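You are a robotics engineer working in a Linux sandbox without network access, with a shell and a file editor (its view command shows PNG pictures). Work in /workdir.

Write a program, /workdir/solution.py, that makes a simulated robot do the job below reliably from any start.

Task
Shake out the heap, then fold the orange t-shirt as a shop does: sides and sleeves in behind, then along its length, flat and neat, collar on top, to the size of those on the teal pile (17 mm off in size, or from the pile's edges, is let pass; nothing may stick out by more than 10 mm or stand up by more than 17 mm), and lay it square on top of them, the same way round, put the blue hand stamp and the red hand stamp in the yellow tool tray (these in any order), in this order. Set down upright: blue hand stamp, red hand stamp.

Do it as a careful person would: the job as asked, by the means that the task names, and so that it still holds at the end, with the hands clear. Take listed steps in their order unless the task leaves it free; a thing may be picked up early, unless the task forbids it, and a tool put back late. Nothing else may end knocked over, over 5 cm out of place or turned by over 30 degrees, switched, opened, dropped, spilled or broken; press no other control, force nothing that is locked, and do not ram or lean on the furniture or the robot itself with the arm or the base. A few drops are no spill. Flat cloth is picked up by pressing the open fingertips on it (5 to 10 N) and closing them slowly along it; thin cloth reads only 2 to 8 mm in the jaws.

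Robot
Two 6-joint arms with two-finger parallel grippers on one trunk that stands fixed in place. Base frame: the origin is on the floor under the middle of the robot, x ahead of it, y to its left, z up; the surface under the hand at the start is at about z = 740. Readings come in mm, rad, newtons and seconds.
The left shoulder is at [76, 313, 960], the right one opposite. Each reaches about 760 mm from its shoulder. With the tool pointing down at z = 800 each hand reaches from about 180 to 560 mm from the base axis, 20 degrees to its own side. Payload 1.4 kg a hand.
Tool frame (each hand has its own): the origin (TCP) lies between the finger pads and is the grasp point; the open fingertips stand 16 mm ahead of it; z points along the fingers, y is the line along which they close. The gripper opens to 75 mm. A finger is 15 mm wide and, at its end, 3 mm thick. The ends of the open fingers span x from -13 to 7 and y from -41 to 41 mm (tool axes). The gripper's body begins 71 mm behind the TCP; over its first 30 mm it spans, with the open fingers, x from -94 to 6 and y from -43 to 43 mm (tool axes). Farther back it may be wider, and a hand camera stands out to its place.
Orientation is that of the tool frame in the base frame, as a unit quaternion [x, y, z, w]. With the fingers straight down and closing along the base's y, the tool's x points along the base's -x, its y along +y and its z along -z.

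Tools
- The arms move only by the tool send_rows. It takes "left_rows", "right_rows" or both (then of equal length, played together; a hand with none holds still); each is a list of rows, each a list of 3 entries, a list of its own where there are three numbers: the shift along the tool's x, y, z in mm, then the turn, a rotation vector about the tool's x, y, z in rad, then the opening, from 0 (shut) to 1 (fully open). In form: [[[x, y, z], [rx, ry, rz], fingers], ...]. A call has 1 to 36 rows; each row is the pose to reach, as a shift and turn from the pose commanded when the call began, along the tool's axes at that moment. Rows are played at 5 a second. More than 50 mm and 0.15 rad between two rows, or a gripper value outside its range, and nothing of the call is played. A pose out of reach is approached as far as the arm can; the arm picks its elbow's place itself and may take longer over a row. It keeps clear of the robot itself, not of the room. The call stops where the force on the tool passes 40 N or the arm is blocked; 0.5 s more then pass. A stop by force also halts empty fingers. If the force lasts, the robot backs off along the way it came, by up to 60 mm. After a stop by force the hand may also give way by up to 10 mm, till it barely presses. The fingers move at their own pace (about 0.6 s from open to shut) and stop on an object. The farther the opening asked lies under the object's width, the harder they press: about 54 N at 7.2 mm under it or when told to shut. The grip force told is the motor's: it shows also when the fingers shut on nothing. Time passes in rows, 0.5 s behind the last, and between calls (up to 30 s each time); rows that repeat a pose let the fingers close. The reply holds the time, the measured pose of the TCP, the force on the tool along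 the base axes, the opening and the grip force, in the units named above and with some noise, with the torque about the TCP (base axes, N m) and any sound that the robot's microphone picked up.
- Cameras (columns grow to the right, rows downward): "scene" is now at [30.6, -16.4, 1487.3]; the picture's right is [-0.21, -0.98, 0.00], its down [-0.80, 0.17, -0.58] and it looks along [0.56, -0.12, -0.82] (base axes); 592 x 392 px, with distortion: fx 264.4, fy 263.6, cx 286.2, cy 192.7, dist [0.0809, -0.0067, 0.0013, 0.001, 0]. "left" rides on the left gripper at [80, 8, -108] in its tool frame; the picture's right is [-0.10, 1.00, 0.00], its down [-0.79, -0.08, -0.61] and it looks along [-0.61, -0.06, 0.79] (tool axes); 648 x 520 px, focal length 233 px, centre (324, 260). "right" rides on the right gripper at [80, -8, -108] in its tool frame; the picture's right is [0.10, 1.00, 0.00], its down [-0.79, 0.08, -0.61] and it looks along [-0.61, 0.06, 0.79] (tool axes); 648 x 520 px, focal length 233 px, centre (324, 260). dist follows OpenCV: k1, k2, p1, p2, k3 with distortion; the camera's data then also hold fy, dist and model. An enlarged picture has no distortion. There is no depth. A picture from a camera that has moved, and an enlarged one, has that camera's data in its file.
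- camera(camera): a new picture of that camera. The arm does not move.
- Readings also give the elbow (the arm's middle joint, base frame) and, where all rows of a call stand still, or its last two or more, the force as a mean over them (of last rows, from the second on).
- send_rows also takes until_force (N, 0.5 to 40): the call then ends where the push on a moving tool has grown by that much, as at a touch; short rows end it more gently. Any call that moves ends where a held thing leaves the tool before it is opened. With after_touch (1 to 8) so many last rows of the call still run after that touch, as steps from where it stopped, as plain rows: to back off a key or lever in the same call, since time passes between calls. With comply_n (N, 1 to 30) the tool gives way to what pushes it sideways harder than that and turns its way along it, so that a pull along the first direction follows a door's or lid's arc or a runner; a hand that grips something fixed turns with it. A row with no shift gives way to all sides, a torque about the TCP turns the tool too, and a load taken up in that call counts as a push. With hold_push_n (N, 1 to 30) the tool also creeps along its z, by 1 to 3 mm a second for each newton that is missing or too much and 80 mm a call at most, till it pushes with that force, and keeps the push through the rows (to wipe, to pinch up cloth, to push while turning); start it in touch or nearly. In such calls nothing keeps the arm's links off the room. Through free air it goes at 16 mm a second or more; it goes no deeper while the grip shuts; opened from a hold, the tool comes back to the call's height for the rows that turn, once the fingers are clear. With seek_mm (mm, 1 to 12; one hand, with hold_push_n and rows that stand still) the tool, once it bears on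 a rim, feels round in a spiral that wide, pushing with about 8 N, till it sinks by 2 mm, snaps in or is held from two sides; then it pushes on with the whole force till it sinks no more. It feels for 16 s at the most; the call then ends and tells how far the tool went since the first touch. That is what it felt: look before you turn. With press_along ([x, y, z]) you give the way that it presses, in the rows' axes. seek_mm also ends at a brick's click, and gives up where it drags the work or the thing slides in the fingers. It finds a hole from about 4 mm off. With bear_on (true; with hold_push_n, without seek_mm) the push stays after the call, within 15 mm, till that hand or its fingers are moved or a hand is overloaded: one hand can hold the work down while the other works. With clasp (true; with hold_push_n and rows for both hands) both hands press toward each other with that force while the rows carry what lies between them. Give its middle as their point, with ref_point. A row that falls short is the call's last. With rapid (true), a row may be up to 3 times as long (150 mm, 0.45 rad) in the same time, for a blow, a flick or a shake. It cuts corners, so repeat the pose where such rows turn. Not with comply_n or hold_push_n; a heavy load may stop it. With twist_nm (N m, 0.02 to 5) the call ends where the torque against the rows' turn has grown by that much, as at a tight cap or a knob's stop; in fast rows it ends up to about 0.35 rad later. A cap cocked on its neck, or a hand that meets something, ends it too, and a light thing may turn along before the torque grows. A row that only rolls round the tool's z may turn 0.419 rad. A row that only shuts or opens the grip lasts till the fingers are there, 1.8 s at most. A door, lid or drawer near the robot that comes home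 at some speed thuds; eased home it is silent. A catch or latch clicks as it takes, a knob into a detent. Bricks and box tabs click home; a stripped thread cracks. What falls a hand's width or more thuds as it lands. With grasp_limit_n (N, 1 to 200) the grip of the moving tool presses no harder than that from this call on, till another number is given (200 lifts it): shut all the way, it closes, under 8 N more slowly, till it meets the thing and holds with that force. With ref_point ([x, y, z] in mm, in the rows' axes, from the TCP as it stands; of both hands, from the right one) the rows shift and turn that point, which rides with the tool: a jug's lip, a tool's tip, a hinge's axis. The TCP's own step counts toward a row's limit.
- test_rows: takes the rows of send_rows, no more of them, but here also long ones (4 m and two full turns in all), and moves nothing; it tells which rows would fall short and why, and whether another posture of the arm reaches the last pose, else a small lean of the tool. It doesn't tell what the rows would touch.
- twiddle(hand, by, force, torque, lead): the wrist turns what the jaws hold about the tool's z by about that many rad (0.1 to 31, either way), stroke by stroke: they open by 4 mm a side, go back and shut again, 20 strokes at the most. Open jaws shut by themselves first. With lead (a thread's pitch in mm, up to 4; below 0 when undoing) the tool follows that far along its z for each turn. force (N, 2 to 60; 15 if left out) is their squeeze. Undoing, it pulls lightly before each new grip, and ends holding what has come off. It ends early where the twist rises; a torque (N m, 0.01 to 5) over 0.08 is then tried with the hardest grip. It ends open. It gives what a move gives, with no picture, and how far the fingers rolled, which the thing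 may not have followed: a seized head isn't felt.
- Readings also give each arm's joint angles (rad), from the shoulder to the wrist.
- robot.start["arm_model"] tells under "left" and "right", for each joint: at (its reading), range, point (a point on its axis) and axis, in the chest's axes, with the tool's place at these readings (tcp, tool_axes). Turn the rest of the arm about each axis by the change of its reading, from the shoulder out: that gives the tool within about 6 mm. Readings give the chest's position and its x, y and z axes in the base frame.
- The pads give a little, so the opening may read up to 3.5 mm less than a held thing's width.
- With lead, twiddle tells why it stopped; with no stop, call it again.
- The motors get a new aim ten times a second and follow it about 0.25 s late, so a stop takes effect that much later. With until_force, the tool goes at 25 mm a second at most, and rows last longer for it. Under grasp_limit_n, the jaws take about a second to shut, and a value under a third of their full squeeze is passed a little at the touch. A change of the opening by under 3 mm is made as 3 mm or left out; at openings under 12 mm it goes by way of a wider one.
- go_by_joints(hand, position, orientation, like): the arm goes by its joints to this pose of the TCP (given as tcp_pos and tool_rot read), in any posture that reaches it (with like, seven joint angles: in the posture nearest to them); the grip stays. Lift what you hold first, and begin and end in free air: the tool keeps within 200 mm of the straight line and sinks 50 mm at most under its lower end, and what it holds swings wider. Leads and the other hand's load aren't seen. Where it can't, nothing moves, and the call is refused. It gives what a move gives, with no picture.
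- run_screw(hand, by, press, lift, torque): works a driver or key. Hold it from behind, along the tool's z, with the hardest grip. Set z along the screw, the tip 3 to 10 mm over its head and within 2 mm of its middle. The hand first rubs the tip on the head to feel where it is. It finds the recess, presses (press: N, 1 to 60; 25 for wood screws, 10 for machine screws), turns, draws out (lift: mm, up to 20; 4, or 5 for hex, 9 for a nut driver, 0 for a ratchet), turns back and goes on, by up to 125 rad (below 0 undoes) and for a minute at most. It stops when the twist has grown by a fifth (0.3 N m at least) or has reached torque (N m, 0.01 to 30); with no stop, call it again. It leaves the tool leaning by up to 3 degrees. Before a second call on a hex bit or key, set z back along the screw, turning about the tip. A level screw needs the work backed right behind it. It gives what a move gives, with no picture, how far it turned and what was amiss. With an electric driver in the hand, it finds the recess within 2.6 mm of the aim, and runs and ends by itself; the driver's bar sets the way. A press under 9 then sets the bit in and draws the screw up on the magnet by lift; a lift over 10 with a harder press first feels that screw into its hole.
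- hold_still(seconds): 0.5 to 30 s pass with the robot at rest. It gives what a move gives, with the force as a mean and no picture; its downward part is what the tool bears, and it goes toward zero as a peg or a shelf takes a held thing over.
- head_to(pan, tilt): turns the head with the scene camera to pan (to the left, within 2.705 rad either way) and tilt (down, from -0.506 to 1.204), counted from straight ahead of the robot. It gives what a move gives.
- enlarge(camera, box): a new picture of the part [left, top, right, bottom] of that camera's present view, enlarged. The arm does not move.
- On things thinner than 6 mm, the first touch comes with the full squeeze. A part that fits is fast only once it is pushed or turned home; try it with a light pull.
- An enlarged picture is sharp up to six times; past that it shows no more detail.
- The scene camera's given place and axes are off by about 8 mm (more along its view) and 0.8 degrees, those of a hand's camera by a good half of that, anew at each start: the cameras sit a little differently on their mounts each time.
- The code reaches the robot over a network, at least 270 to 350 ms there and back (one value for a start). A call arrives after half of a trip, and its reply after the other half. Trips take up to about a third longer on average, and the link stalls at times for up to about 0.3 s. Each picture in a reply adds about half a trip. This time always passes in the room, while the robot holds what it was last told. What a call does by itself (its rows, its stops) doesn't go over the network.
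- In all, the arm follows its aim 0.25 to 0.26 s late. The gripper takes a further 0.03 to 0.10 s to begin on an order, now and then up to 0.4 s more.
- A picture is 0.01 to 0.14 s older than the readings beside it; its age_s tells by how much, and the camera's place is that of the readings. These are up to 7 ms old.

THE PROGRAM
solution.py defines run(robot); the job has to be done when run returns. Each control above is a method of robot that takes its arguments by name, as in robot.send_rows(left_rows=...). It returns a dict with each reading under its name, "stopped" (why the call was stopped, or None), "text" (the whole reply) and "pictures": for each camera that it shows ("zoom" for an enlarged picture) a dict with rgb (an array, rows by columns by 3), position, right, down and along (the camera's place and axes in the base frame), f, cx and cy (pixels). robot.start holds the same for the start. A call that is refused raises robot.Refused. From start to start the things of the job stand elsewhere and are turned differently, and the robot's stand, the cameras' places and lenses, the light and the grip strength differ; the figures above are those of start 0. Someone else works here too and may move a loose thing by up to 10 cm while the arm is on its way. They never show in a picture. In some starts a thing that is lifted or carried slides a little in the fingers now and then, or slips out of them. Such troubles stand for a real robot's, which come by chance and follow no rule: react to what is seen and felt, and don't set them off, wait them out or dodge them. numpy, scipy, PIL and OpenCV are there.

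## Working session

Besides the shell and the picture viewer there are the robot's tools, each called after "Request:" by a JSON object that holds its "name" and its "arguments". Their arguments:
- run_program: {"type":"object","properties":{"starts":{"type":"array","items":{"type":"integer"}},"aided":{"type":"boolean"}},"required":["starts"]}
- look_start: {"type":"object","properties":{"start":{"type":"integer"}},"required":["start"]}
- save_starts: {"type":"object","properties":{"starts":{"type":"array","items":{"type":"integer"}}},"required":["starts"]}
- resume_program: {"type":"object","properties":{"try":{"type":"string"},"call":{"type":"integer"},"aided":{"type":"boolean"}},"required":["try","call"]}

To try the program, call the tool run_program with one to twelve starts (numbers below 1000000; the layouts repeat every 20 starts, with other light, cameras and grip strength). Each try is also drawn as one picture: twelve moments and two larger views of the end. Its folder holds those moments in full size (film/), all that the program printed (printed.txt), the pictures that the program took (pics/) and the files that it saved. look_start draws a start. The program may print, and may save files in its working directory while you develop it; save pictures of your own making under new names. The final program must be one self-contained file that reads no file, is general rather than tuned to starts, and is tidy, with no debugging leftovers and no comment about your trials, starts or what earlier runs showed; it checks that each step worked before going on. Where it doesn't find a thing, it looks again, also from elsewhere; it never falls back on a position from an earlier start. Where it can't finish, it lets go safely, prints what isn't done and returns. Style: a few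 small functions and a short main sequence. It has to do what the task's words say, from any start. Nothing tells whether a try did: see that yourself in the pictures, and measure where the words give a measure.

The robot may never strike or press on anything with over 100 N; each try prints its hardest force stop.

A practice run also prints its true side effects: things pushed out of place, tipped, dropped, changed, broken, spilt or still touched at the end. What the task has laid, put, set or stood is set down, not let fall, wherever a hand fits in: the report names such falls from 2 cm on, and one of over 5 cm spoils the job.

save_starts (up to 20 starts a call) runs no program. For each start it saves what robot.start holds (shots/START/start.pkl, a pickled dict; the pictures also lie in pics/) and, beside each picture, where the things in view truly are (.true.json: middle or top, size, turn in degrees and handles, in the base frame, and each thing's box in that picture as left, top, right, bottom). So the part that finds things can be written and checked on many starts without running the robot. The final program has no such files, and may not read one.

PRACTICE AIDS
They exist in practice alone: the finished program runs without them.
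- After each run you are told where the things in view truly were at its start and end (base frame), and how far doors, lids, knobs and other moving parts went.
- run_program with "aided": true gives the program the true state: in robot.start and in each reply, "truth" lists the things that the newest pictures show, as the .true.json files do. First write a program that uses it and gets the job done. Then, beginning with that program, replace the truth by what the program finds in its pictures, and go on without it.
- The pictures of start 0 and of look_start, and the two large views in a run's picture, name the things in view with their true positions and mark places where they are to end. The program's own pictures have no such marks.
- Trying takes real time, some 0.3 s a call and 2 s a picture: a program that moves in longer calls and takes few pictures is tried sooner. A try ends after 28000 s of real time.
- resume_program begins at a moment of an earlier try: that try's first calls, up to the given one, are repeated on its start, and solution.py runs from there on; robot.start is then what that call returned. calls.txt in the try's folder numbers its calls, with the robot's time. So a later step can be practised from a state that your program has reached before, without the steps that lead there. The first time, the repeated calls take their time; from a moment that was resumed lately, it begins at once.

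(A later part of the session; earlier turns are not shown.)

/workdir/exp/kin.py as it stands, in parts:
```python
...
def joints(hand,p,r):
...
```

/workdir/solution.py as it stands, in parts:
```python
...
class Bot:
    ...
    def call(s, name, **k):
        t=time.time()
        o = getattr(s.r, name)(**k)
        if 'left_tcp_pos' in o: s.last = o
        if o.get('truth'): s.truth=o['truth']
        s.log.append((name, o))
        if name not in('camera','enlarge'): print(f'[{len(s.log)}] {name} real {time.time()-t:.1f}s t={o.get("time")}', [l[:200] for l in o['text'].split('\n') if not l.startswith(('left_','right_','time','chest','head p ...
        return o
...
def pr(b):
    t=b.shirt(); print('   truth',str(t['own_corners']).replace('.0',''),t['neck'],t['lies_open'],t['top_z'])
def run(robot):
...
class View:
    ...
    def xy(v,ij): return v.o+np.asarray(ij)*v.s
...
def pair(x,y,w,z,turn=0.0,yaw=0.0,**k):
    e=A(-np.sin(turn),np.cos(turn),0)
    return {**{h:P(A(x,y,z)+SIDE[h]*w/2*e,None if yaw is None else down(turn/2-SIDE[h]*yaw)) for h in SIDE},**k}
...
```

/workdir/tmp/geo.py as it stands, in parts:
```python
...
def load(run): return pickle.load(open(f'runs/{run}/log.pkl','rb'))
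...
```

View /workdir/tmp/o.png

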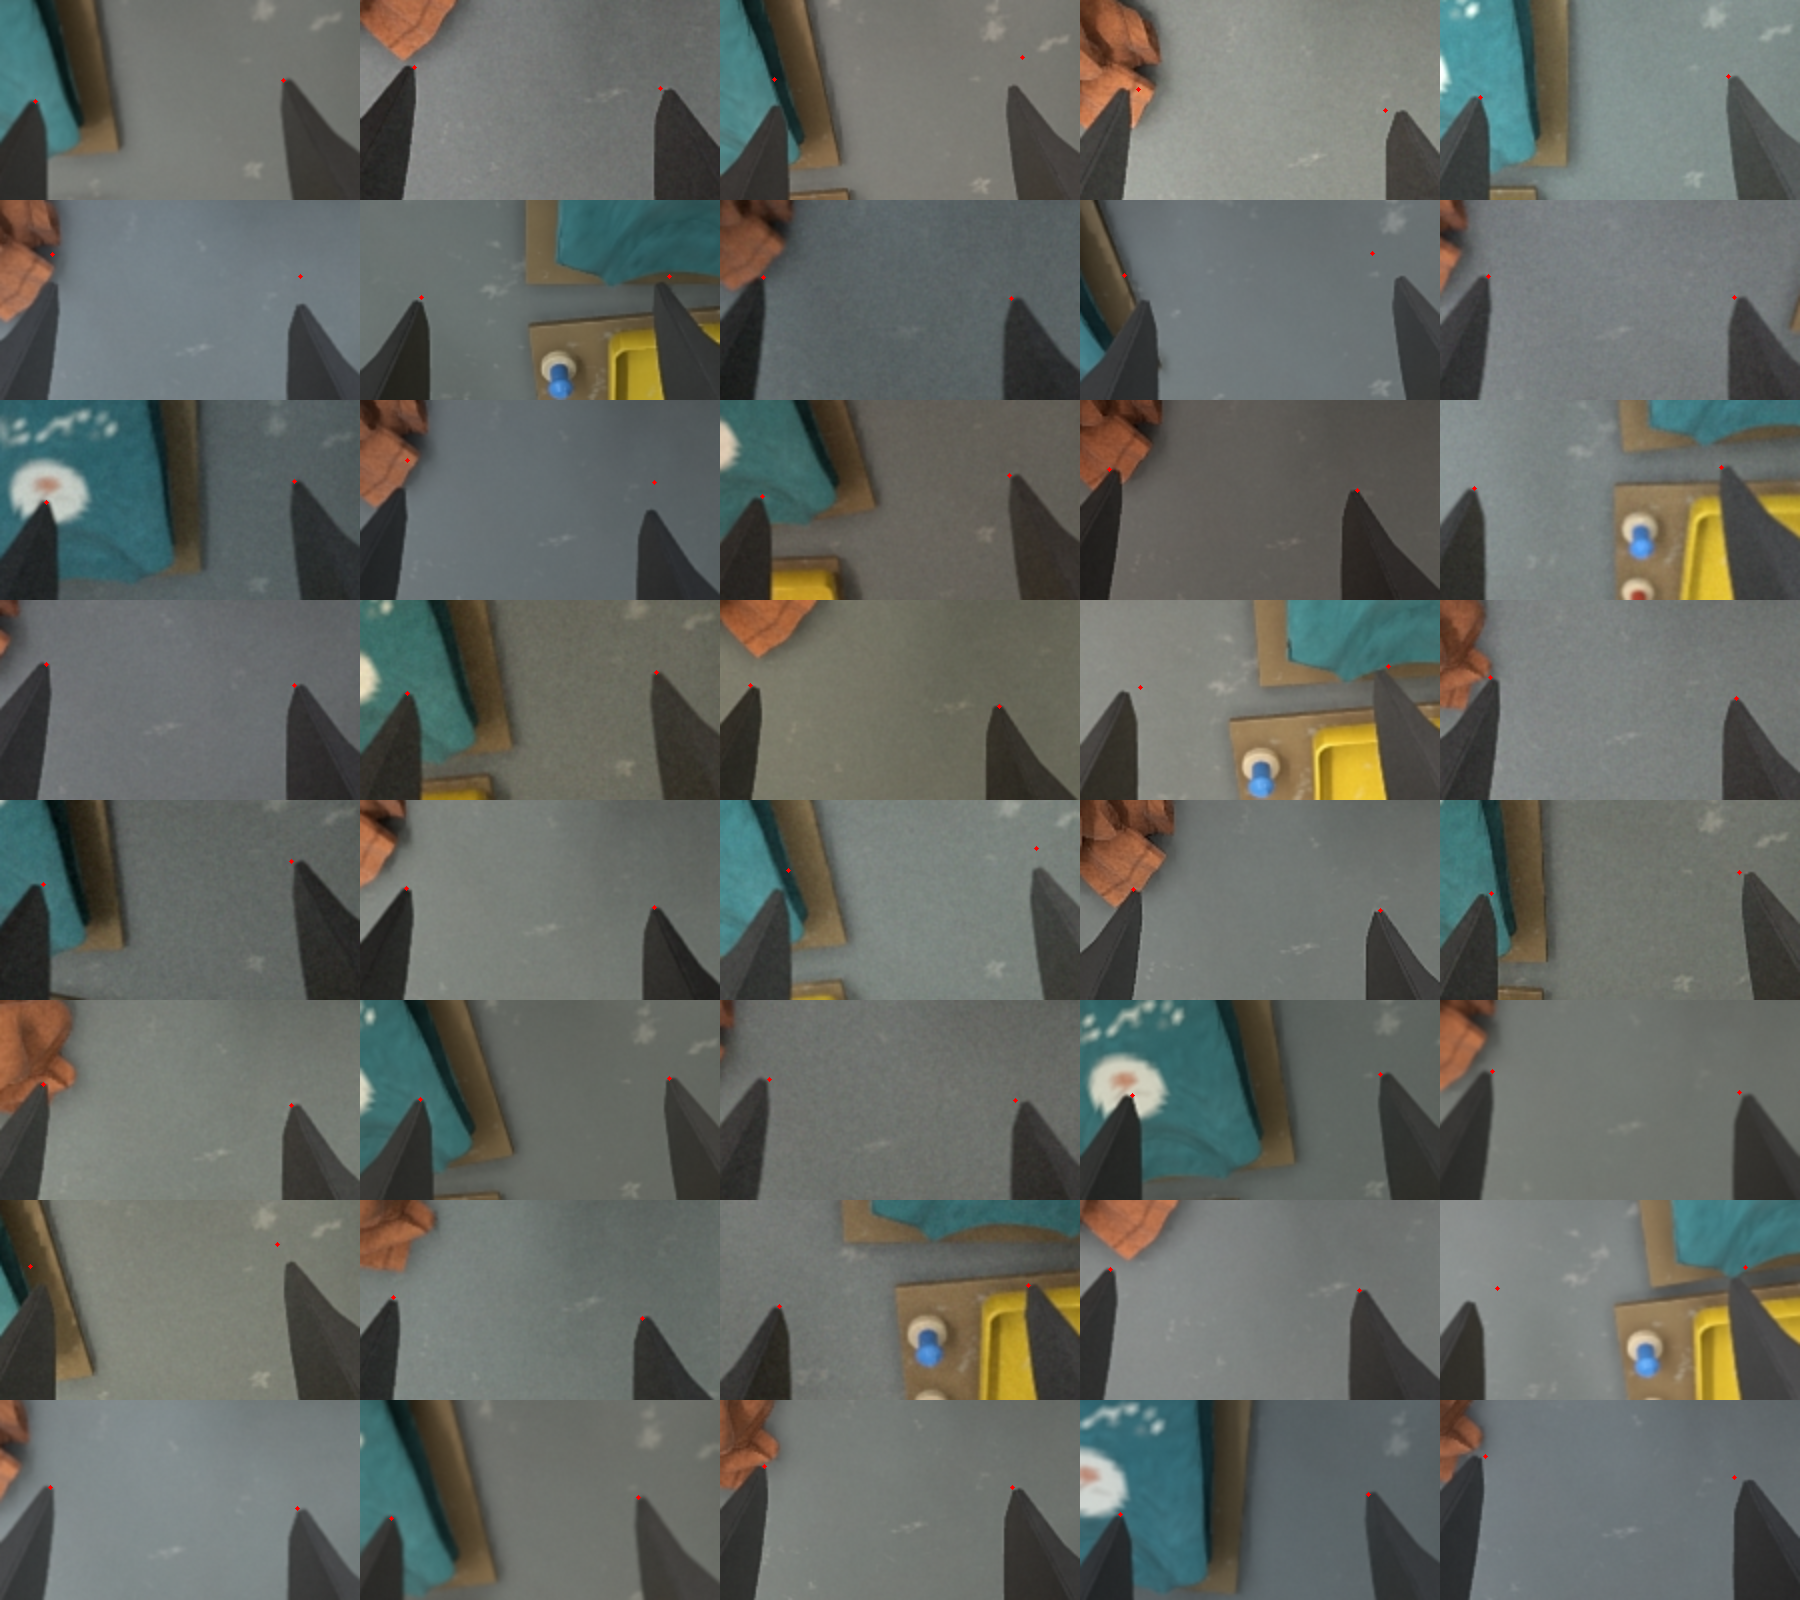

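```bash
mkdir -p /workdir/src; cd /workdir; cat > src/a_core.py <<'E'
"""Shake out the orange t-shirt, fold it, lay it on the teal pile and stand both stamps in the tray.

Lengths are in mm. Places are those of the fingertips, in the base frame as the head camera sees it.
"""
from collections import namedtuple

import cv2
import numpy as np
from scipy import ndimage, optimize
from scipy.spatial.transform import Rotation as Rot

SIDE = {"left": 1, "right": -1}
SHOULDER = {"left": np.array([60.0, 300, 960]), "right": np.array([60.0, -300, 960])}
TIP = np.array([-2.0, 0, 16])                   # fingertips in the tool frame
OPEN = 75.0
TABLE, CLOTH, PILE_TOP = 740.0, 744.0, 790.0    # heights
WORK_AREA = (170, 790, -420, 260)               # x from, x to, y from, y to
STOCK_AREA = (170, 790, 60, 580)

Goal = namedtuple("Goal", "place turn gap", defaults=(None, None, None))
REST = {"rows": 1}


class Mishap(Exception):
    """A step did not come out as it should."""


def vec(*parts):
    return np.hstack(parts).astype(float)


def unit(v):
    return np.asarray(v, float) / np.linalg.norm(v)


def along(angle):
    return vec(np.cos(angle), np.sin(angle))


def bearing(v):
    return np.arctan2(v[1], v[0])


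def leftward(v):
    return vec(-v[1], v[0])


# ---------------------------------------------------------------- what the arms can reach

def leaning(v):
    """Rotation that swings fingers which point down toward v, by |v| rad."""
    return Rot.from_rotvec([v[1], -v[0], 0])


def down(yaw=0.0, lean=(0, 0)):
    return leaning(lean) * Rot.from_euler("z", yaw) * Rot.from_euler("y", np.pi)


def outward(hand, place):
    return unit(place[:2] - SHOULDER[hand][:2])


def posture(hand, place, turn):
    """The room (rad) left to the nearest joint limit, and the places of elbow and wrist joints."""
    x, y, z = turn.as_matrix().T
    wrist = place - 42 * x - 182.4 * z
    out = vec(outward(hand, wrist), 0)
    side = vec(leftward(out), 0)
    pitch = np.arctan2(z @ out, -z[2])
    knuckle = wrist - 73.7 * (np.sin(pitch) * out - vec(0, 0, np.cos(pitch)))
    root = SHOULDER[hand] + 20 * out
    far, high = (knuckle - root) @ out, (knuckle - root)[2]
    span, upper, fore = np.hypot(far, high), 264.0, 252.2
    bend = np.pi + 0.24 - np.arccos(np.clip((upper**2 + fore**2 - span**2) / (2 * upper * fore), -1, 1))
    lift = np.arctan2(far, high) - np.arccos(np.clip((upper**2 + span**2 - fore**2) / (2 * upper * span), -1, 1))
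    level = side - z * (z @ side)
    room = min((514 - span) / 200, 2.0 - abs(bearing(out)), lift + 1.536, 2.06 - lift, 3.054 - bend,
               1.536 - abs(np.pi - pitch - lift - bend), 1.536 - abs(np.arcsin(np.clip(z @ side, -1, 1))),
               2.06 - abs(np.arctan2(level @ x, level @ y)))
    return room, (root + upper * (np.sin(lift) * out + vec(0, 0, np.cos(lift))), knuckle, wrist)


def reachable(hand, place, turn, room=0.04):
    """The turn, leaned away from the shoulder no more than the arm needs to get there."""
    out, best = outward(hand, place), (-9, turn)
    for lean in np.arange(0, 1.9, 0.02):
        leaned = leaning(lean * out) * turn
        left = posture(hand, place, leaned)[0]
        if left > room:
            return leaned
        best = max(best, (left, leaned), key=lambda option: option[0])
    return best[1]


def hand_clearance(place, turn):
    """Distance of gripper and hand camera from the robot's base plate and the table."""
    parts = np.array([(80, 0, -108, 16), (6, 54, -69, 0), (6, -54, -69, 0), (-94, 43, -71, 0),
                      (-94, -43, -71, 0), (-44, 0, -130, 30), (-44, 0, -166, 30)], float)
    x, _, z = (place + turn.apply(parts[:, :3] - TIP)).T
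    return (np.minimum(np.maximum(x - 175, z - 853), z - TABLE) - parts[:, 3]).min()


def arm_clearance(left, right):
    """Distance between the two arms, each given as (place, turn)."""
    def links(hand, place, turn):
        x, _, z = turn.as_matrix().T
        elbow, knuckle, wrist = posture(hand, place, turn)[1]
        palm = place - 42 * x - 95 * z
        ends = np.array([(elbow, knuckle), (knuckle, wrist), (wrist, palm), (palm, place - 25 * z),
                         (place + 82 * x - 124 * z, place + 30 * x - 110 * z)])
        return ends[:, :1] + (ends[:, 1:] - ends[:, :1]) * np.linspace(0, 1, 8)[:, None]
    radius = vec(65, 78, 60, 25, 30)
    apart = links("left", *left)[:, None, :, None] - links("right", *right)[None, :, None, :]
    return (np.linalg.norm(apart, axis=-1).min((2, 3)) - radius[:, None] - radius).min()


def pinch_options(hand, spot, line, dip):
    """Ways (cost, turn) to stand both fingertips on the table, closing as nearly as may be along the line."""
    place, facing, options = vec(spot, TABLE), bearing(outward(hand, spot)), []
    for skew in np.arange(-1.5, 1.51, 0.1):
        outer = along(bearing(line) + skew)
        yaw = facing + (bearing(outer) - facing) % np.pi - np.pi / 2
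        for lean in (0, 0.25, 0.5, 0.7):
            turn = reachable(hand, place, down(yaw, lean * along(yaw) - dip * outer), 0.08)
            jaw = turn.apply([0, 1, 0])
            if (posture(hand, place, turn)[0] > 0.07 and abs(jaw[2] * np.sign(jaw[:2] @ outer) + dip) < 0.07
                    and hand_clearance(place, turn) > 14):
                options.append((abs(skew) + 0.3 * lean, turn))
    if not options:
        raise Mishap("the cloth lies out of reach")
    return sorted(options, key=lambda option: option[0])[:14]


def pinch_poses(spots, dip=0.0):
    """For {hand: (spot, closing line)} the poses {hand: (spot, turn)} that keep the arms apart."""
    options = {hand: pinch_options(hand, *spots[hand], dip) for hand in spots}
    if len(spots) == 1:
        return {hand: (spots[hand][0], options[hand][0][1]) for hand in spots}
    left, right = (vec(spots[hand][0], CLOTH) for hand in SIDE)
    _, *turns = min(((a + b + 0.05 * max(0, 15 - arm_clearance((left, one), (right, two))), one, two)
                     for a, one in options["left"] for b, two in options["right"]), key=lambda pair: pair[0])
    return {hand: (spots[hand][0], turn) for hand, turn in zip(SIDE, turns)}


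# ---------------------------------------------------------------- moving

def blend(a, b, share):
    return Goal(a.place + (b.place - a.place) * share,
                a.turn * Rot.from_rotvec((a.turn.inv() * b.turn).as_rotvec() * share), b.gap)


def row_count(a, b, step, swing):
    return max(int(np.ceil(max(np.linalg.norm(a[hand].place - b[hand].place) / step,
                               (a[hand].turn.inv() * b[hand].turn).magnitude() / swing, 1e-6))) for hand in a)


class Rig:
    """The robot, moved to absolute fingertip goals, and what has been learned about its cameras."""

    def __init__(self, robot):
        self.robot, self.state = robot, robot.start
        self.offset = {hand: np.zeros(3) for hand in SIDE}      # arm readings less head camera's view
        self.mount = {hand: np.zeros(3) for hand in SIDE}       # error of a hand camera's place
        self.grey = {}                                          # each camera's colour of grey
        self.aim = {hand: Goal(*self.reading(hand), OPEN) for hand in SIDE}
        self.wish = {hand: self.aim[hand].turn for hand in SIDE}

    def call(self, name, **arguments):
        reply = getattr(self.robot, name)(**arguments)
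        if "left_tcp_pos" in reply:
            self.state = reply
        return reply

    def reading(self, hand):
        turn = Rot.from_quat(self.state[hand + "_tool_rot"])
        return self.state[hand + "_tcp_pos"] + turn.apply(TIP), turn

    def place(self, hand):
        return self.reading(hand)[0] - self.offset[hand]

    def goal(self, hand):
        return self.aim[hand].place - self.offset[hand]

    def gap(self, hand):
        return self.state[hand + "_finger_gap"]

    def shifted(self, shift, hands=SIDE, **pace):
        return {**{hand: Goal(self.goal(hand) + shift) for hand in hands}, **pace}

    def plan(self, legs, hands, speed):
        now = {hand: self.aim[hand]._replace(turn=self.wish[hand]) for hand in hands}
        rows = [{hand: self.aim[hand] for hand in hands}]
        for leg in legs:
            end = dict(now)
            for hand in set(leg) & set(hands):
                place, turn, gap = leg[hand]
                end[hand] = Goal(now[hand].place if place is None else place + self.offset[hand],
                                 now[hand].turn if turn is None else turn, now[hand].gap if gap is None else gap)
            count = max(leg.get("rows", 1), row_count(now, end, leg.get("step", 46), 0.145 * speed))
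            for i in range(1, count + 1):
                row = {hand: blend(now[hand], end[hand], i / count) for hand in hands}
                row = {hand: goal._replace(turn=reachable(hand, *goal[:2])) for hand, goal in row.items()}
                last, parts = rows[-1], row_count(rows[-1], row, 47 * speed, 0.145 * speed)
                rows += [{hand: blend(last[hand], row[hand], (j + 1) / parts) for hand in hands} for j in range(parts)]
            now = end
        self.wish.update({hand: now[hand].turn for hand in hands})
        return rows[1:]

    def move(self, *legs, **options):
        """Goes through the legs: {hand: Goal}, with "step" (mm a row) or "rows" (at least) for the pace."""
        hands = [hand for hand in SIDE if any(hand in leg for leg in legs)]
        rows = self.plan(legs, hands, 3 if options.get("rapid") else 1)
        for first in range(0, len(rows), 36):
            batch, arguments = rows[first:first + 36], {}
            for hand in hands:
                start, back = self.aim[hand].place, self.aim[hand].turn.inv()
                arguments[hand + "_rows"] = [
                    [(back.apply(place - turn.apply(TIP) - start) + TIP).tolist(),
                     (back * turn).as_rotvec().tolist(), gap / OPEN] for place, turn, gap in (row[hand] for row in batch)]
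            reply = self.call("send_rows", **arguments, **options)
            self.aim.update(batch[-1])
            show(self, hands)  #dbg
            if reply["stopped"] or "out of reach" in reply["text"]:
                for hand in hands:
                    self.aim[hand] = Goal(*self.reading(hand), 0 if self.gap(hand) < 12 else self.gap(hand))
                    self.wish[hand] = self.aim[hand].turn
                raise Mishap(f"a move was cut short ({reply['stopped'] or 'out of reach'})")

    def settle(self, places, axes=(1, 1, 1)):
        """Takes out the lag by which the soft joints come to rest off {hand: place}."""
        for _ in range(2):
            miss = {hand: (place - self.place(hand)) * axes for hand, place in places.items()}
            leg = {hand: Goal(self.goal(hand) + 0.9 * miss[hand]) for hand in miss if np.linalg.norm(miss[hand]) > 3}
            if not leg:
                return
            self.move(leg, REST)

    def press(self, hand, *legs, force=3):
        """Plays the legs while the hand creeps straight down and keeps a light push."""
        self.move(*legs, hold_push_n=force, press_along=self.aim[hand].turn.inv().apply([0, 0, -1]).tolist())
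        place = self.aim[hand].place
        self.aim[hand] = self.aim[hand]._replace(place=vec(place[:2], self.reading(hand)[0][2]))

    def touch_down(self, hand, force=3):
        self.press(hand, {hand: Goal(), "rows": 9}, force=force)


def parked(hand):
    place = vec(305, SIDE[hand] * 400, 965) if hand == "right" else vec(250, 520, 965)
    return Goal(place, down(bearing(outward(hand, place)), 0.3 * outward(hand, place)), OPEN)


def park(rig, hands=SIDE):
    rig.move({hand: parked(hand) for hand in hands})


E
cat > src/b_see.py <<'E'
# ---------------------------------------------------------------- seeing

COLOURS = {     # tests on log(red / green) and log(green / blue)
    "orange": lambda a, b: (a > 0.25) & (a > b) & (a < 0.9) & (b > 0.03),
    "teal": lambda a, b: (a < -0.25) & (b > -0.22) & (b < 0.15),
    "yellow": lambda a, b: (b > 0.9) & (a > 0) & (a < 0.45),
    "blue": lambda a, b: (a < -0.15) & (b < -0.25),
    "red": lambda a, b: (a > 0.45) & (b < 0.4 * a),
}


def log_colour(rgb):
    light = np.log(cv2.GaussianBlur(rgb.astype(np.float32), (0, 0), 0.8) + 4)
    return light[..., :2] - light[..., 1:], light[..., 1]


def grey_of(rgb):
    tint, light = log_colour(rgb)
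    return np.median(tint[(np.abs(tint).max(-1) < 0.25) & (light > np.percentile(light, 30))], 0)


def project(picture, points):
    ray = np.asarray(points, float) - picture["position"]
    depth = np.maximum(ray @ picture["along"], 1e-3)
    x, y = ray @ picture["right"] / depth, ray @ picture["down"] / depth
    if picture.get("dist") is not None:
        (k1, k2, p1, p2, k3), r = picture["dist"], x * x + y * y
        gain = 1 + k1 * r + k2 * r**2 + k3 * r**3
        x, y = x * gain + 2 * p1 * x * y + p2 * (r + 2 * x * x), y * gain + p1 * (r + 2 * y * y) + 2 * p2 * x * y
    return np.stack([picture["cx"] + picture["f"] * x, picture["cy"] + picture.get("fy", picture["f"]) * y], -1)


def largest(mask):
    count, labels, stats, _ = cv2.connectedComponentsWithStats(mask.astype(np.uint8))
    return labels == 1 + stats[1:, cv2.CC_STAT_AREA].argmax() if count > 1 else mask


class Map:
    """A picture as seen from above on the plane at height z; rows run along x and columns along y."""
    CELL = 1.5

    def __init__(self, picture, area, z):
        self.picture, self.origin, self.z = picture, vec(area[0], area[2]), z
        self.xy = np.stack(np.meshgrid(np.arange(*area[:2], self.CELL), np.arange(*area[2:], self.CELL), indexing="ij"), -1)
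        self.pixel = project(picture, np.dstack([self.xy, np.full(self.xy.shape[:2], z)])).astype(np.float32)
        self.seen = self.warp(picture.get("free", np.ones(picture["rgb"].shape[:2])))
        self.tint = np.moveaxis(log_colour(picture["rgb"])[0] - picture["grey"], -1, 0)

    def warp(self, mask):
        return cv2.remap(mask.astype(np.float32), self.pixel, None, cv2.INTER_LINEAR) > 0.5

    def mask(self, colour):
        return self.warp(COLOURS[colour](*self.tint))

    def thing(self, colour):
        """The largest patch of that colour, without its holes."""
        return ndimage.binary_fill_holes(largest(ndimage.binary_opening(self.mask(colour) & self.seen, np.ones((2, 2)))))

    def area(self, mask):
        return mask.sum() * self.CELL**2

    def sample(self, layer, points):
        cells = np.moveaxis((points - self.origin) / self.CELL, -1, 0)
        return ndimage.map_coordinates(layer.astype(np.float32), cells, order=1)

    def outline(self, mask):
        contours = cv2.findContours(mask.astype(np.uint8), cv2.RETR_EXTERNAL, cv2.CHAIN_APPROX_NONE)[0]
        return self.origin + max(contours, key=len)[:, 0, ::-1] * self.CELL


def around(spot, reach):
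    return spot[0] - reach, spot[0] + reach, spot[1] - reach, spot[1] + reach


def head_picture(rig, area, z=TABLE):
    corners = project(rig.scene, [(x, y, z) for x in area[:2] for y in area[2:]])
    size = vec(rig.scene["rgb"].shape[1::-1]) - 1
    box = vec(np.clip(corners.min(0), 0, size), np.clip(corners.max(0), 0, size)).astype(int).tolist()
    return {**rig.call("enlarge", camera="scene", box=box)["pictures"]["zoom"], "grey": rig.grey["scene"]}


def hand_picture(rig, hand):
    """The hand camera's picture in the head camera's frame, with the part that the gripper leaves free."""
    picture = rig.call("camera", camera=hand)["pictures"][hand]
    turn = rig.reading(hand)[1]
    picture = {**picture, "grey": rig.grey.get(hand), "free": np.ones(picture["rgb"].shape[:2], np.uint8),
               "position": picture["position"] + turn.apply(rig.mount[hand]) - rig.offset[hand]}
    half = rig.gap(hand) / 2
    shapes = [[(x, side * (half + y), z) for x, y, z in ((8, -2, 19), (8, 7, 19), (-14, -2, 19), (12, -3, -72),
                                                         (12, 45, -72), (-40, -3, -72), (-40, 45, -72))] for side in (1, -1)]
    for shape in shapes:
        pixels = project(picture, rig.place(hand) + turn.apply(np.array(shape) - TIP))
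        cv2.fillConvexPoly(picture["free"], cv2.convexHull(pixels.astype(np.int32)), 0)
    picture["free"][int(picture["cy"] + 0.3 * picture["f"]):] = 0
    return picture


def fingertip_error(rig, hand, picture, side):
    """How far one fingertip shows from where it is expected, as a shift in mm; None where it is not clear."""
    tip = rig.place(hand) + rig.reading(hand)[1].apply(vec(4, side * (rig.gap(hand) / 2 + 2), 16) - TIP)
    expected = project(picture, tip)
    column, row = np.round(expected).astype(int)
    patch = cv2.GaussianBlur(picture["rgb"].max(-1).astype(np.float32), (0, 0), 0.8)[row - 25:row + 45, column - 25:column + 26]
    rows, columns = np.nonzero(largest(patch < np.mean(np.percentile(patch, [8, 75]))))
    if len(rows) == 0 or rows.min() < 5:
        return None
    seen = vec(column - 25 + columns[rows <= rows.min() + 2].mean(), row - 25 + rows.min())
    right, lower = (seen - expected) * ((tip - picture["position"]) @ picture["along"]) / picture["f"]
    return right * picture["right"] + lower * picture["down"]


def calibrate(rig):
    """Turns the head to the table and sets each hand camera right by its own fingertips, seen over bare table."""
    rig.call("head_to", pan=0.0, tilt=1.05)
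    hands = list(SIDE)
    for x, y in ((440, 0), (480, -50), (380, 30)):
        rig.move({hand: Goal(vec(x, y + (30 if hand == "left" else -200), 950), down(), OPEN) for hand in hands}, REST)
        for hand in list(hands):
            picture = hand_picture(rig, hand)
            rig.grey[hand] = grey_of(picture["rgb"][:int(picture["cy"])])
            errors = [fingertip_error(rig, hand, picture, side) for side in (1, -1)]
            note("tips", hand, errors, rig.grey[hand])  #dbg
            if all(error is not None for error in errors) and np.linalg.norm(errors[0] - errors[1]) < 7:
                rig.mount[hand] = -rig.reading(hand)[1].inv().apply(np.mean(errors, 0))
                hands.remove(hand)
        if not hands:
            break
    park(rig)
    rig.scene = rig.call("camera", camera="scene")["pictures"]["scene"]
    rig.grey["scene"] = grey_of(Map({**rig.scene, "grey": 0}, WORK_AREA, TABLE).colours())


E
python3 - <<'E'
import re
s=open('/workdir/src/b_see.py').read()
s=s.replace('''    rig.grey["scene"] = grey_of(Map({**rig.scene, "grey": 0}, WORK_AREA, TABLE).colours())
''','''    rig.grey["scene"] = 0
    rig.grey["scene"] = grey_of(head_picture(rig, WORK_AREA)["rgb"])
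''')
open('/workdir/src/b_see.py','w').write(s)
E
cat > src/dev.py <<'E'


# ======== development aids
import time as _time, pickle as _pickle, traceback as _tb
np.set_printoptions(precision=1, suppress=True, linewidth=220)
_lines, _log, _truth = [], [], {}
def note(*a): _lines.append('      ' + ' '.join(f'{x:.2f}' if isinstance(x, (float, np.floating)) else str(x).replace('array', '') for x in a))
print = lambda *a: _lines.append('PRINT ' + ' '.join(map(str, a)))
def show(rig, hands):
    o = rig.state
    for h in hands:
        _lines.append(f"        {h[0]} goal {rig.goal(h).round(0)} z {rig.aim[h].turn.apply([0,0,1]).round(1)} err {rig.reading(h)[0]-rig.aim[h].place} F {np.array(o.get(h+'_mean force', o[h+'_wrist_force']))} gap {o[h+'_finger_gap']}")
def truth(word='orange'):
    t = [t for k, t in _truth.items() if word in k]
    return t[0] if t else None
def tell():
    t = truth()
    if t: note('truth', str(t['own_corners']).replace('.0', ''), 'neck', t['neck'], 'open', t['lies_open'], 'top', t['top_z'], 'rect', str(t['corners']).replace('.0', ''))
def draw(m, name, pts=(), lines=(), k=1.0):
    rgb = cv2.remap(m.picture['rgb'], m.pixel, None, cv2.INTER_LINEAR); rgb[~m.seen] //= 2
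    im = cv2.resize(rgb[::-1, ::-1, ::-1], None, fx=k, fy=k, interpolation=cv2.INTER_CUBIC); H, W = rgb.shape[:2]
    def px(q): i, j = (np.asarray(q)[:2] - m.origin) / m.CELL; return (int((W - 0.5 - j) * k), int((H - 0.5 - i) * k))
    for l in lines: cv2.polylines(im, [np.array([px(q) for q in l])], False, (255, 255, 0), 1)
    for q in pts: cv2.circle(im, px(q), 2, (255, 0, 0), -1)
    cv2.imwrite(f'{len(_log):03d}_{name}.png', im)
class _Logged:
    def __init__(s, robot): s.robot, s.start, s.Refused, s.n = robot, robot.start, robot.Refused, 0; s.keep(s.start)
    def keep(s, o):
        seen = {}
        for t in o.get('truth') or []: seen.setdefault(t['name'], t)
        _truth.update(seen)
    def __getattr__(s, name):
        def call(**k):
            t = _time.time(); o = getattr(s.robot, name)(**k); s.keep(o); _log.append((name, o))
            if name not in ('camera', 'enlarge'):
                s.n += 1
                _lines.append(f'[{len(_log)}|{s.n}] {name} {"push " if "hold_push_n" in k else ""}real {_time.time()-t:.0f}s t={o.get("time")} ' + str([l[:200] for l in o['text'].split('\n') if not l.startswith(('left_', 'right_', 'time', 'chest', 'head pan', 'right joints', 'left joints', 'taken', 'stops so'))] or ''))
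                open('log.txt', 'w').write('\n'.join(_lines) + '\n')
            return o
        return call
_run = globals().get('experiment') or run
def run(robot):
    try: _run(_Logged(robot))
    except Exception: _lines.append(_tb.format_exc())
    finally:
        open('log.txt', 'w').write('\n'.join(_lines) + '\n'); _pickle.dump([('start', robot.start)] + _log, open('log.pkl', 'wb'))
E
cat > build.py <<'E'
"""build.py [final] [extra files]: joins src/?_*.py into solution.py"""
import sys,glob
a=sys.argv[1:]; s=''.join(open(f).read() for f in sorted(glob.glob('/workdir/src/?_*.py')))
if a[:1]==['final']: s=''.join(l for l in s.splitlines(True) if not l.rstrip().endswith('#dbg')).rstrip()+'\n'
else: s+='\n'.join(open(f).read() for f in a)+open('/workdir/src/dev.py').read()
open('/workdir/solution.py','w').write(s); compile(s,'solution.py','exec')
E
cat > exp/e1.py <<'E'
def experiment(robot):
    rig=Rig(robot); calibrate(rig)
    m=Map(head_picture(rig,(170,520,-420,-80)),(170,520,-420,-80),CLOTH); t=truth(); draw(m,'heap',t['own_corners'],k=2)
    m=Map(head_picture(rig,STOCK_AREA),STOCK_AREA,PILE_TOP); draw(m,'stock',k=1.5)
    head_picture(rig,(190,480,130,520))
    rig.move({'right':Goal(vec(330,-230,940),down(1.4))},REST)
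    m=Map(hand_picture(rig,'right'),(170,520,-420,-80),CLOTH); draw(m,'heapr',t['own_corners'],k=2)
    rig.move({'right':Goal(vec(400,-250,940),down(0,(-0.3,0)))},REST)
    m=Map(hand_picture(rig,'right'),(170,520,-420,-80),CLOTH); draw(m,'heapr',t['own_corners'],k=2)
    park(rig,['right']); rig.move({'right':Goal()},REST)
    for k in range(2):
        rig.move({'right':Goal(vec(540,-120,900),down(),36)},{'right':Goal(vec(540,-120,755))},REST)
        rig.touch_down('right'); hand_picture(rig,'right')
        rig.press('right',*[{'right':Goal(gap=g)} for g in (28,20,12,0)],{'rows':2})
        rig.move(rig.shifted([0,0,150],['right'])); park(rig,['right']); rig.move({'right':Goal()},REST)
    p,r,_=rig.aim['right']; rig.call('go_by_joints',hand='right',position=(p-r.apply(TIP)).tolist(),orientation=r.as_quat().tolist()); show(rig,['right'])
    c=vec(truth('blue')['centre'][:2]); yaw=bearing(outward('left',c))
    rig.move({'left':Goal(vec(c,900),down(yaw),44)},{'left':Goal(vec(c,830))},REST); hand_picture(rig,'left')
    rig.move({'left':Goal(vec(c,805))},REST); hand_picture(rig,'left')
    c=vec(truth('tray')['top'][:2])
    rig.move({'left':Goal(vec(c,850))},REST); hand_picture(rig,'left')
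E
python3 build.py exp/e1.py; cat > tmp/dry2.py <<'E'
"""kinematic stand-in for the new library"""
import sys, pickle, json, numpy as np, builtins, os
sys.path.insert(0,'/workdir'); os.makedirs('/tmp/dry',exist_ok=True); os.chdir('/tmp/dry')
import solution as S
from scipy.spatial.transform import Rotation as Rot
class Fake:
    Refused=ValueError
    def __init__(s,n):
        s.start=pickle.load(open(f'/workdir/shots/{n}/start.pkl','rb')); s.o=dict(s.start); s.t=0; s.calls=0
        s.o['text']=''; s.o['stopped']=None; s.o['truth']=json.load(open(f'/workdir/shots/{n}/pics/000_scene.true.json'))['things']
        s.o['pictures']={**s.o['pictures'],'zoom':s.o['pictures']['scene']}
    def out(s):
        s.calls+=1; o=dict(s.o); o['time']=round(s.t,1); return o
    def camera(s,camera):
        o=s.out()
        if camera!='scene':
            p=dict(o['pictures'][camera]); R0=Rot.from_quat(s.start[camera+'_tool_rot']); R=Rot.from_quat(s.o[camera+'_tool_rot'])*R0.inv()
            p['position']=R.apply(p['position']-s.start[camera+'_tcp_pos'])+s.o[camera+'_tcp_pos']
            for k in ('right','down','along'): p[k]=R.apply(p[k])
            o['pictures']={camera:p}
        return o
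    def send_rows(s,rapid=False,**k):
        path={h:[(np.array(s.o[h+'_tcp_pos'])+Rot.from_quat(s.o[h+'_tool_rot']).apply(S.TIP),Rot.from_quat(s.o[h+'_tool_rot']))]*37 for h in S.SIDE}
        for h in S.SIDE:
            rows=k.get(h+'_rows')
            if not rows: continue
            p=np.array(s.o[h+'_tcp_pos']); r=Rot.from_quat(s.o[h+'_tool_rot']); a=np.zeros(3); w=Rot.identity(); f=3 if rapid else 1
            for i,(d,v,g) in enumerate(rows):
                d=np.array(d); v=Rot.from_rotvec(v)
                if np.linalg.norm(d-a)>50*f or (w.inv()*v).magnitude()>0.15*f: print('ROW TOO LONG',h,i,np.linalg.norm(d-a),(w.inv()*v).magnitude())
                a,w=d,v; q=p+r.apply(d); R=r*v; tip=q+R.apply(S.TIP)
                path[h][i]=(tip,R); n=i+1
                c=S.hand_clearance(tip,R); m=S.posture(h,tip,R)[0]
                if c<5 or m<0.01: print('call',s.calls+1,h,'row',i,tip.round(0),'clear',round(c),'margin',round(m,2))
            s.o[h+'_tcp_pos']=q.tolist(); s.o[h+'_tool_rot']=R.as_quat().tolist(); s.o[h+'_finger_gap']=max(g*75,getattr(s,'thick',1.8))
        cl=[S.arm_clearance(path['left'][i],path['right'][i]) for i in range(n)]
        if min(cl)<0: i=int(np.argmin(cl)); print('call',s.calls+1,'row',i,'ARMS',round(min(cl)),path['left'][i][0].round(0),path['right'][i][0].round(0))
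        s.o['left_mean force']=s.o['right_mean force']=[0,0,5]
        s.t+=0.9+0.2*n; return s.out()
    def __getattr__(s,n):
        if n=='thick': raise AttributeError
        return lambda **k: s.out()
if __name__=='__main__':
    for n in sys.argv[1:]:
        f=Fake(int(n)); S._lines.clear(); S.run(f); print(n,'t',f.t,S._lines[-1][-600:])
E
python3 tmp/dry2.py 0 3 4 5
```

```text
0 t 51.50000000000001         l goal [601. 341. 850.] z [ 0.3  0.  -0.9] err [0. 0. 0.] F [0 0 5] gap 44.0
3 t 50.50000000000001         l goal [580. 360. 850.] z [ 0.2  0.  -1. ] err [ 0. -0. -0.] F [0 0 5] gap 44.0
4 t 54.50000000000001         l goal [610. 355. 850.] z [ 0.4  0.  -0.9] err [0. 0. 0.] F [0 0 5] gap 44.0
5 t 54.50000000000001         l goal [599. 347. 850.] z [ 0.3  0.  -0.9] err [ 0. -0. -0.] F [0 0 5] gap 44.0
```

Request:
{"name": "run_program", "arguments": {"starts": [0,1,4,5,9,10,12,15], "aided": true}}

```text
start 0: the program ran to its end; ended at 61 s after 37 calls; force stops 0; side effects: none; picture: runs/037_start0/film.png
truly, at the start (base frame, mm): orange t-shirt middle [316.0, -252.0, 772.0], its own corners (two of the hem, then the upper outer ends) [[320.0, -331.0, 741.0], [311.0, -259.0, 741.0], [414.0, -203.0, 741.0], [239.0, -307.0, 741.0]], the middle of its top edge [338.0, -168.0, 745.0], 20% lying open; blue hand stamp middle [534.0, 236.0, 771.0], turned -99.0 degrees; tray top [601.0, 341.0, 753.0], turned -99.0 degrees; red hand stamp middle [623.0, 223.0, 771.0], turned -99.0 degrees; folded teal t-shirt middle [311.0, 330.0, 780.0], turned -91.0 degrees; folded teal t-shirt middle [305.0, 336.0, 759.0], turned -93.0 degrees; shirt pile ware board middle [308.0, 333.0, 744.0], turned -92.0 degrees
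truly, at the end (base frame, mm): orange t-shirt middle [316.0, -252.0, 772.0], its own corners (two of the hem, then the upper outer ends) [[320.0, -331.0, 741.0], [311.0, -259.0, 741.0], [414.0, -203.0, 741.0], [239.0, -307.0, 741.0]], the middle of its top edge [338.0, -168.0, 745.0], 20% lying open; blue hand stamp middle [534.0, 236.0, 771.0], turned -99.0 degrees; tray top [601.0, 341.0, 753.0], turned -99.0 degrees; red hand stamp middle [623.0, 223.0, 771.0], turned -99.0 degrees; yellow tool tray middle [601.0, 341.0, 764.0], turned -99.0 degrees; class ware board middle [596.0, 308.0, 744.0], turned -99.0 degrees; folded teal t-shirt middle [311.0, 330.0, 780.0], turned -91.0 degrees; folded teal t-shirt middle [305.0, 336.0, 759.0], turned -93.0 degrees; shirt pile ware board middle [308.0, 333.0, 744.0], turned -92.0 degrees

start 1: the program ran to its end; ended at 67 s after 41 calls; force stops 0; side effects: none; picture: runs/037_start1/film.png
truly, at the start (base frame, mm): orange t-shirt middle [316.0, -252.0, 772.0], its own corners (two of the hem, then the upper outer ends) [[320.0, -331.0, 741.0], [311.0, -259.0, 741.0], [414.0, -203.0, 741.0], [239.0, -307.0, 741.0]], the middle of its top edge [338.0, -168.0, 745.0], 20% lying open; blue hand stamp middle [525.0, 250.0, 771.0], turned -90.0 degrees; tray top [575.0, 363.0, 753.0], turned -90.0 degrees; red hand stamp middle [615.0, 250.0, 771.0], turned -90.0 degrees; folded teal t-shirt middle [318.0, 314.0, 780.0], turned -88.0 degrees; folded teal t-shirt middle [311.0, 320.0, 759.0], turned -91.0 degrees; shirt pile ware board middle [315.0, 317.0, 744.0], turned -89.0 degrees; yellow tool tray middle [575.0, 363.0, 764.0], turned -90.0 degrees; class ware board middle [575.0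, 330.0, 744.0], turned -90.0 degrees
truly, at the end (base frame, mm): orange t-shirt middle [316.0, -252.0, 772.0], its own corners (two of the hem, then the upper outer ends) [[320.0, -331.0, 741.0], [311.0, -259.0, 741.0], [414.0, -203.0, 741.0], [239.0, -307.0, 741.0]], the middle of its top edge [338.0, -168.0, 745.0], 20% lying open; blue hand stamp middle [525.0, 250.0, 771.0], turned -90.0 degrees; tray top [575.0, 363.0, 753.0], turned -90.0 degrees; red hand stamp middle [615.0, 250.0, 771.0], turned -90.0 degrees; yellow tool tray middle [575.0, 363.0, 764.0], turned -90.0 degrees; class ware board middle [575.0, 330.0, 744.0], turned -90.0 degrees; folded teal t-shirt middle [318.0, 314.0, 780.0], turned -88.0 degrees; folded teal t-shirt middle [311.0, 320.0, 759.0], turned -91.0 degrees; shirt pile ware board middle [315.0, 317.0, 744.0], turned -89.0 degrees

start 4: the program ran to its end; ended at 60 s after 37 calls; force stops 0; side effects: none; picture: runs/037_start4/film.png
truly, at the start (base frame, mm): orange t-shirt middle [316.0, -252.0, 772.0], its own corners (two of the hem, then the upper outer ends) [[320.0, -331.0, 741.0], [311.0, -259.0, 741.0], [414.0, -203.0, 741.0], [239.0, -307.0, 741.0]], the middle of its top edge [338.0, -168.0, 745.0], 20% lying open; blue hand stamp middle [533.0, 258.0, 771.0], turned -105.0 degrees; tray top [610.0, 355.0, 753.0], turned -105.0 degrees; red hand stamp middle [620.0, 235.0, 771.0], turned -105.0 degrees; folded teal t-shirt middle [316.0, 239.0, 780.0], turned -86.0 degrees; folded teal t-shirt middle [310.0, 244.0, 759.0], turned -89.0 degrees; shirt pile ware board middle [313.0, 242.0, 744.0], turned -87.0 degrees
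truly, at the end (base frame, mm): orange t-shirt middle [316.0, -252.0, 772.0], its own corners (two of the hem, then the upper outer ends) [[320.0, -331.0, 741.0], [311.0, -259.0, 741.0], [414.0, -203.0, 741.0], [239.0, -307.0, 741.0]], the middle of its top edge [338.0, -168.0, 745.0], 20% lying open; blue hand stamp middle [533.0, 258.0, 771.0], turned -105.0 degrees; tray top [610.0, 355.0, 753.0], turned -105.0 degrees; red hand stamp middle [620.0, 235.0, 771.0], turned -105.0 degrees; yellow tool tray middle [610.0, 355.0, 764.0], turned -105.0 degrees; class ware board middle [602.0, 323.0, 744.0], turned -105.0 degrees; folded teal t-shirt middle [316.0, 239.0, 780.0], turned -86.0 degrees; folded teal t-shirt middle [310.0, 244.0, 759.0], turned -89.0 degrees; shirt pile ware board middle [313.0, 242.0, 744.0], turned -87.0 degrees

start 5: the program ran to its end; ended at 63 s after 37 calls; force stops 0; side effects: none; picture: runs/037_start5/film.png
truly, at the start (base frame, mm): orange t-shirt middle [316.0, -252.0, 772.0], its own corners (two of the hem, then the upper outer ends) [[320.0, -331.0, 741.0], [311.0, -259.0, 741.0], [414.0, -203.0, 741.0], [239.0, -307.0, 741.0]], the middle of its top edge [338.0, -168.0, 745.0], 20% lying open; blue hand stamp middle [529.0, 245.0, 771.0], turned -100.0 degrees; tray top [599.0, 347.0, 753.0], turned -100.0 degrees; red hand stamp middle [618.0, 229.0, 771.0], turned -100.0 degrees; folded teal t-shirt middle [337.0, 397.0, 780.0], turned -89.0 degrees; folded teal t-shirt middle [331.0, 402.0, 759.0], turned -91.0 degrees; shirt pile ware board middle [335.0, 400.0, 744.0], turned -90.0 degrees; yellow tool tray middle [599.0, 347.0, 764.0], turned -100.0 degrees
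truly, at the end (base frame, mm): orange t-shirt middle [316.0, -252.0, 772.0], its own corners (two of the hem, then the upper outer ends) [[320.0, -331.0, 741.0], [311.0, -259.0, 741.0], [414.0, -203.0, 741.0], [239.0, -307.0, 741.0]], the middle of its top edge [338.0, -168.0, 745.0], 20% lying open; blue hand stamp middle [529.0, 245.0, 771.0], turned -100.0 degrees; tray top [599.0, 347.0, 753.0], turned -100.0 degrees; red hand stamp middle [618.0, 229.0, 771.0], turned -100.0 degrees; yellow tool tray middle [599.0, 347.0, 764.0], turned -100.0 degrees; class ware board middle [593.0, 314.0, 744.0], turned -100.0 degrees; folded teal t-shirt middle [337.0, 397.0, 780.0], turned -89.0 degrees; folded teal t-shirt middle [331.0, 402.0, 759.0], turned -91.0 degrees; shirt pile ware board middle [335.0, 400.0, 744.0], turned -90.0 degrees

start 9: the program ran to its end; ended at 58 s after 37 calls; force stops 0; side effects: none; picture: runs/037_start9/film.png
truly, at the start (base frame, mm): orange t-shirt middle [334.0, -258.0, 772.0], its own corners (two of the hem, then the upper outer ends) [[330.0, -179.0, 741.0], [338.0, -251.0, 741.0], [236.0, -307.0, 741.0], [411.0, -203.0, 741.0]], the middle of its top edge [312.0, -342.0, 745.0], 21% lying open; blue hand stamp middle [523.0, 226.0, 771.0], turned -86.0 degrees; tray top [564.0, 343.0, 753.0], turned -86.0 degrees; red hand stamp middle [612.0, 233.0, 771.0], turned -86.0 degrees; folded teal t-shirt middle [313.0, 332.0, 780.0], turned -86.0 degrees; folded teal t-shirt middle [307.0, 337.0, 759.0], turned -89.0 degrees; shirt pile ware board middle [310.0, 335.0, 744.0], turned -87.0 degrees; class ware board middle [566.0, 310.0, 744.0], turned -86.0 degrees; yellow tool tray middle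 [564.0, 343.0, 764.0], turned -86.0 degrees
truly, at the end (base frame, mm): orange t-shirt middle [334.0, -258.0, 772.0], its own corners (two of the hem, then the upper outer ends) [[330.0, -179.0, 741.0], [338.0, -251.0, 741.0], [236.0, -307.0, 741.0], [411.0, -203.0, 741.0]], the middle of its top edge [312.0, -342.0, 745.0], 21% lying open; blue hand stamp middle [523.0, 226.0, 771.0], turned -86.0 degrees; tray top [564.0, 343.0, 753.0], turned -86.0 degrees; red hand stamp middle [612.0, 233.0, 771.0], turned -86.0 degrees; yellow tool tray middle [564.0, 343.0, 764.0], turned -86.0 degrees; class ware board middle [566.0, 310.0, 744.0], turned -86.0 degrees; folded teal t-shirt middle [313.0, 332.0, 780.0], turned -86.0 degrees; folded teal t-shirt middle [307.0, 337.0, 759.0], turned -89.0 degrees; shirt pile ware board middle [310.0, 335.0, 744.0], turned -87.0 degrees

start 10: the program ran to its end; ended at 60 s after 37 calls; force stops 0; side effects: none; picture: runs/037_start10/film.png
truly, at the start (base frame, mm): orange t-shirt middle [316.0, -252.0, 772.0], its own corners (two of the hem, then the upper outer ends) [[320.0, -331.0, 741.0], [311.0, -259.0, 741.0], [414.0, -203.0, 741.0], [239.0, -307.0, 741.0]], the middle of its top edge [338.0, -168.0, 745.0], 20% lying open; blue hand stamp middle [528.0, 260.0, 771.0], turned -112.0 degrees; tray top [617.0, 345.0, 753.0], turned -112.0 degrees; red hand stamp middle [611.0, 226.0, 771.0], turned -112.0 degrees; folded teal t-shirt middle [330.0, 329.0, 780.0], turned -90.0 degrees; folded teal t-shirt middle [323.0, 334.0, 759.0], turned -92.0 degrees; shirt pile ware board middle [327.0, 332.0, 744.0], turned -91.0 degrees
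truly, at the end (base frame, mm): orange t-shirt middle [316.0, -252.0, 772.0], its own corners (two of the hem, then the upper outer ends) [[320.0, -331.0, 741.0], [311.0, -259.0, 741.0], [414.0, -203.0, 741.0], [239.0, -307.0, 741.0]], the middle of its top edge [338.0, -168.0, 745.0], 20% lying open; blue hand stamp middle [528.0, 260.0, 771.0], turned -112.0 degrees; tray top [617.0, 345.0, 753.0], turned -112.0 degrees; red hand stamp middle [611.0, 226.0, 771.0], turned -112.0 degrees; yellow tool tray middle [617.0, 345.0, 764.0], turned -112.0 degrees; class ware board middle [604.0, 315.0, 744.0], turned -112.0 degrees; folded teal t-shirt middle [330.0, 329.0, 780.0], turned -90.0 degrees; folded teal t-shirt middle [323.0, 334.0, 759.0], turned -92.0 degrees; shirt pile ware board middle [327.0, 332.0, 744.0], turned -91.0 degrees

start 12: the program ran to its end; ended at 63 s after 37 calls; force stops 0; side effects: none; picture: runs/037_start12/film.png
truly, at the start (base frame, mm): orange t-shirt middle [334.0, -258.0, 772.0], its own corners (two of the hem, then the upper outer ends) [[330.0, -179.0, 741.0], [339.0, -251.0, 741.0], [236.0, -307.0, 741.0], [411.0, -203.0, 741.0]], the middle of its top edge [312.0, -342.0, 745.0], 21% lying open; blue hand stamp middle [522.0, 244.0, 771.0], turned -96.0 degrees; tray top [583.0, 351.0, 753.0], turned -96.0 degrees; red hand stamp middle [611.0, 234.0, 771.0], turned -96.0 degrees; folded teal t-shirt middle [323.0, 328.0, 780.0], turned -91.0 degrees; folded teal t-shirt middle [318.0, 334.0, 759.0], turned -94.0 degrees; shirt pile ware board middle [321.0, 331.0, 744.0], turned -93.0 degrees; yellow tool tray middle [583.0, 351.0, 764.0], turned -96.0 degrees; class ware board middle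 [580.0, 318.0, 744.0], turned -96.0 degrees
truly, at the end (base frame, mm): orange t-shirt middle [334.0, -258.0, 772.0], its own corners (two of the hem, then the upper outer ends) [[330.0, -179.0, 741.0], [339.0, -251.0, 741.0], [236.0, -307.0, 741.0], [411.0, -203.0, 741.0]], the middle of its top edge [312.0, -342.0, 745.0], 21% lying open; blue hand stamp middle [522.0, 244.0, 771.0], turned -96.0 degrees; tray top [583.0, 351.0, 753.0], turned -96.0 degrees; red hand stamp middle [611.0, 234.0, 771.0], turned -96.0 degrees; yellow tool tray middle [583.0, 351.0, 764.0], turned -96.0 degrees; class ware board middle [580.0, 318.0, 744.0], turned -96.0 degrees; folded teal t-shirt middle [323.0, 328.0, 780.0], turned -91.0 degrees; folded teal t-shirt middle [318.0, 334.0, 759.0], turned -94.0 degrees; shirt pile ware board middle [321.0, 331.0, 744.0], turned -93.0 degrees

start 15: the program ran to its end; ended at 64 s after 37 calls; force stops 0; side effects: none; picture: runs/037_start15/film.png
truly, at the start (base frame, mm): orange t-shirt middle [334.0, -258.0, 772.0], its own corners (two of the hem, then the upper outer ends) [[330.0, -179.0, 741.0], [339.0, -251.0, 741.0], [236.0, -307.0, 741.0], [411.0, -203.0, 741.0]], the middle of its top edge [312.0, -342.0, 745.0], 21% lying open; blue hand stamp middle [531.0, 266.0, 771.0], turned -112.0 degrees; tray top [621.0, 352.0, 753.0], turned -112.0 degrees; red hand stamp middle [614.0, 232.0, 771.0], turned -112.0 degrees; folded teal t-shirt middle [328.0, 289.0, 780.0], turned -88.0 degrees; folded teal t-shirt middle [322.0, 295.0, 759.0], turned -91.0 degrees; shirt pile ware board middle [325.0, 292.0, 744.0], turned -89.0 degrees
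truly, at the end (base frame, mm): orange t-shirt middle [334.0, -258.0, 772.0], its own corners (two of the hem, then the upper outer ends) [[330.0, -179.0, 741.0], [339.0, -251.0, 741.0], [236.0, -307.0, 741.0], [411.0, -203.0, 741.0]], the middle of its top edge [312.0, -342.0, 745.0], 21% lying open; blue hand stamp middle [531.0, 266.0, 771.0], turned -112.0 degrees; tray top [621.0, 352.0, 753.0], turned -112.0 degrees; red hand stamp middle [614.0, 232.0, 771.0], turned -112.0 degrees; yellow tool tray middle [621.0, 352.0, 764.0], turned -112.0 degrees; class ware board middle [608.0, 321.0, 744.0], turned -112.0 degrees; folded teal t-shirt middle [328.0, 289.0, 780.0], turned -88.0 degrees; folded teal t-shirt middle [322.0, 295.0, 759.0], turned -91.0 degrees; shirt pile ware board middle [325.0, 292.0, 744.0], turned -89.0 degrees
```

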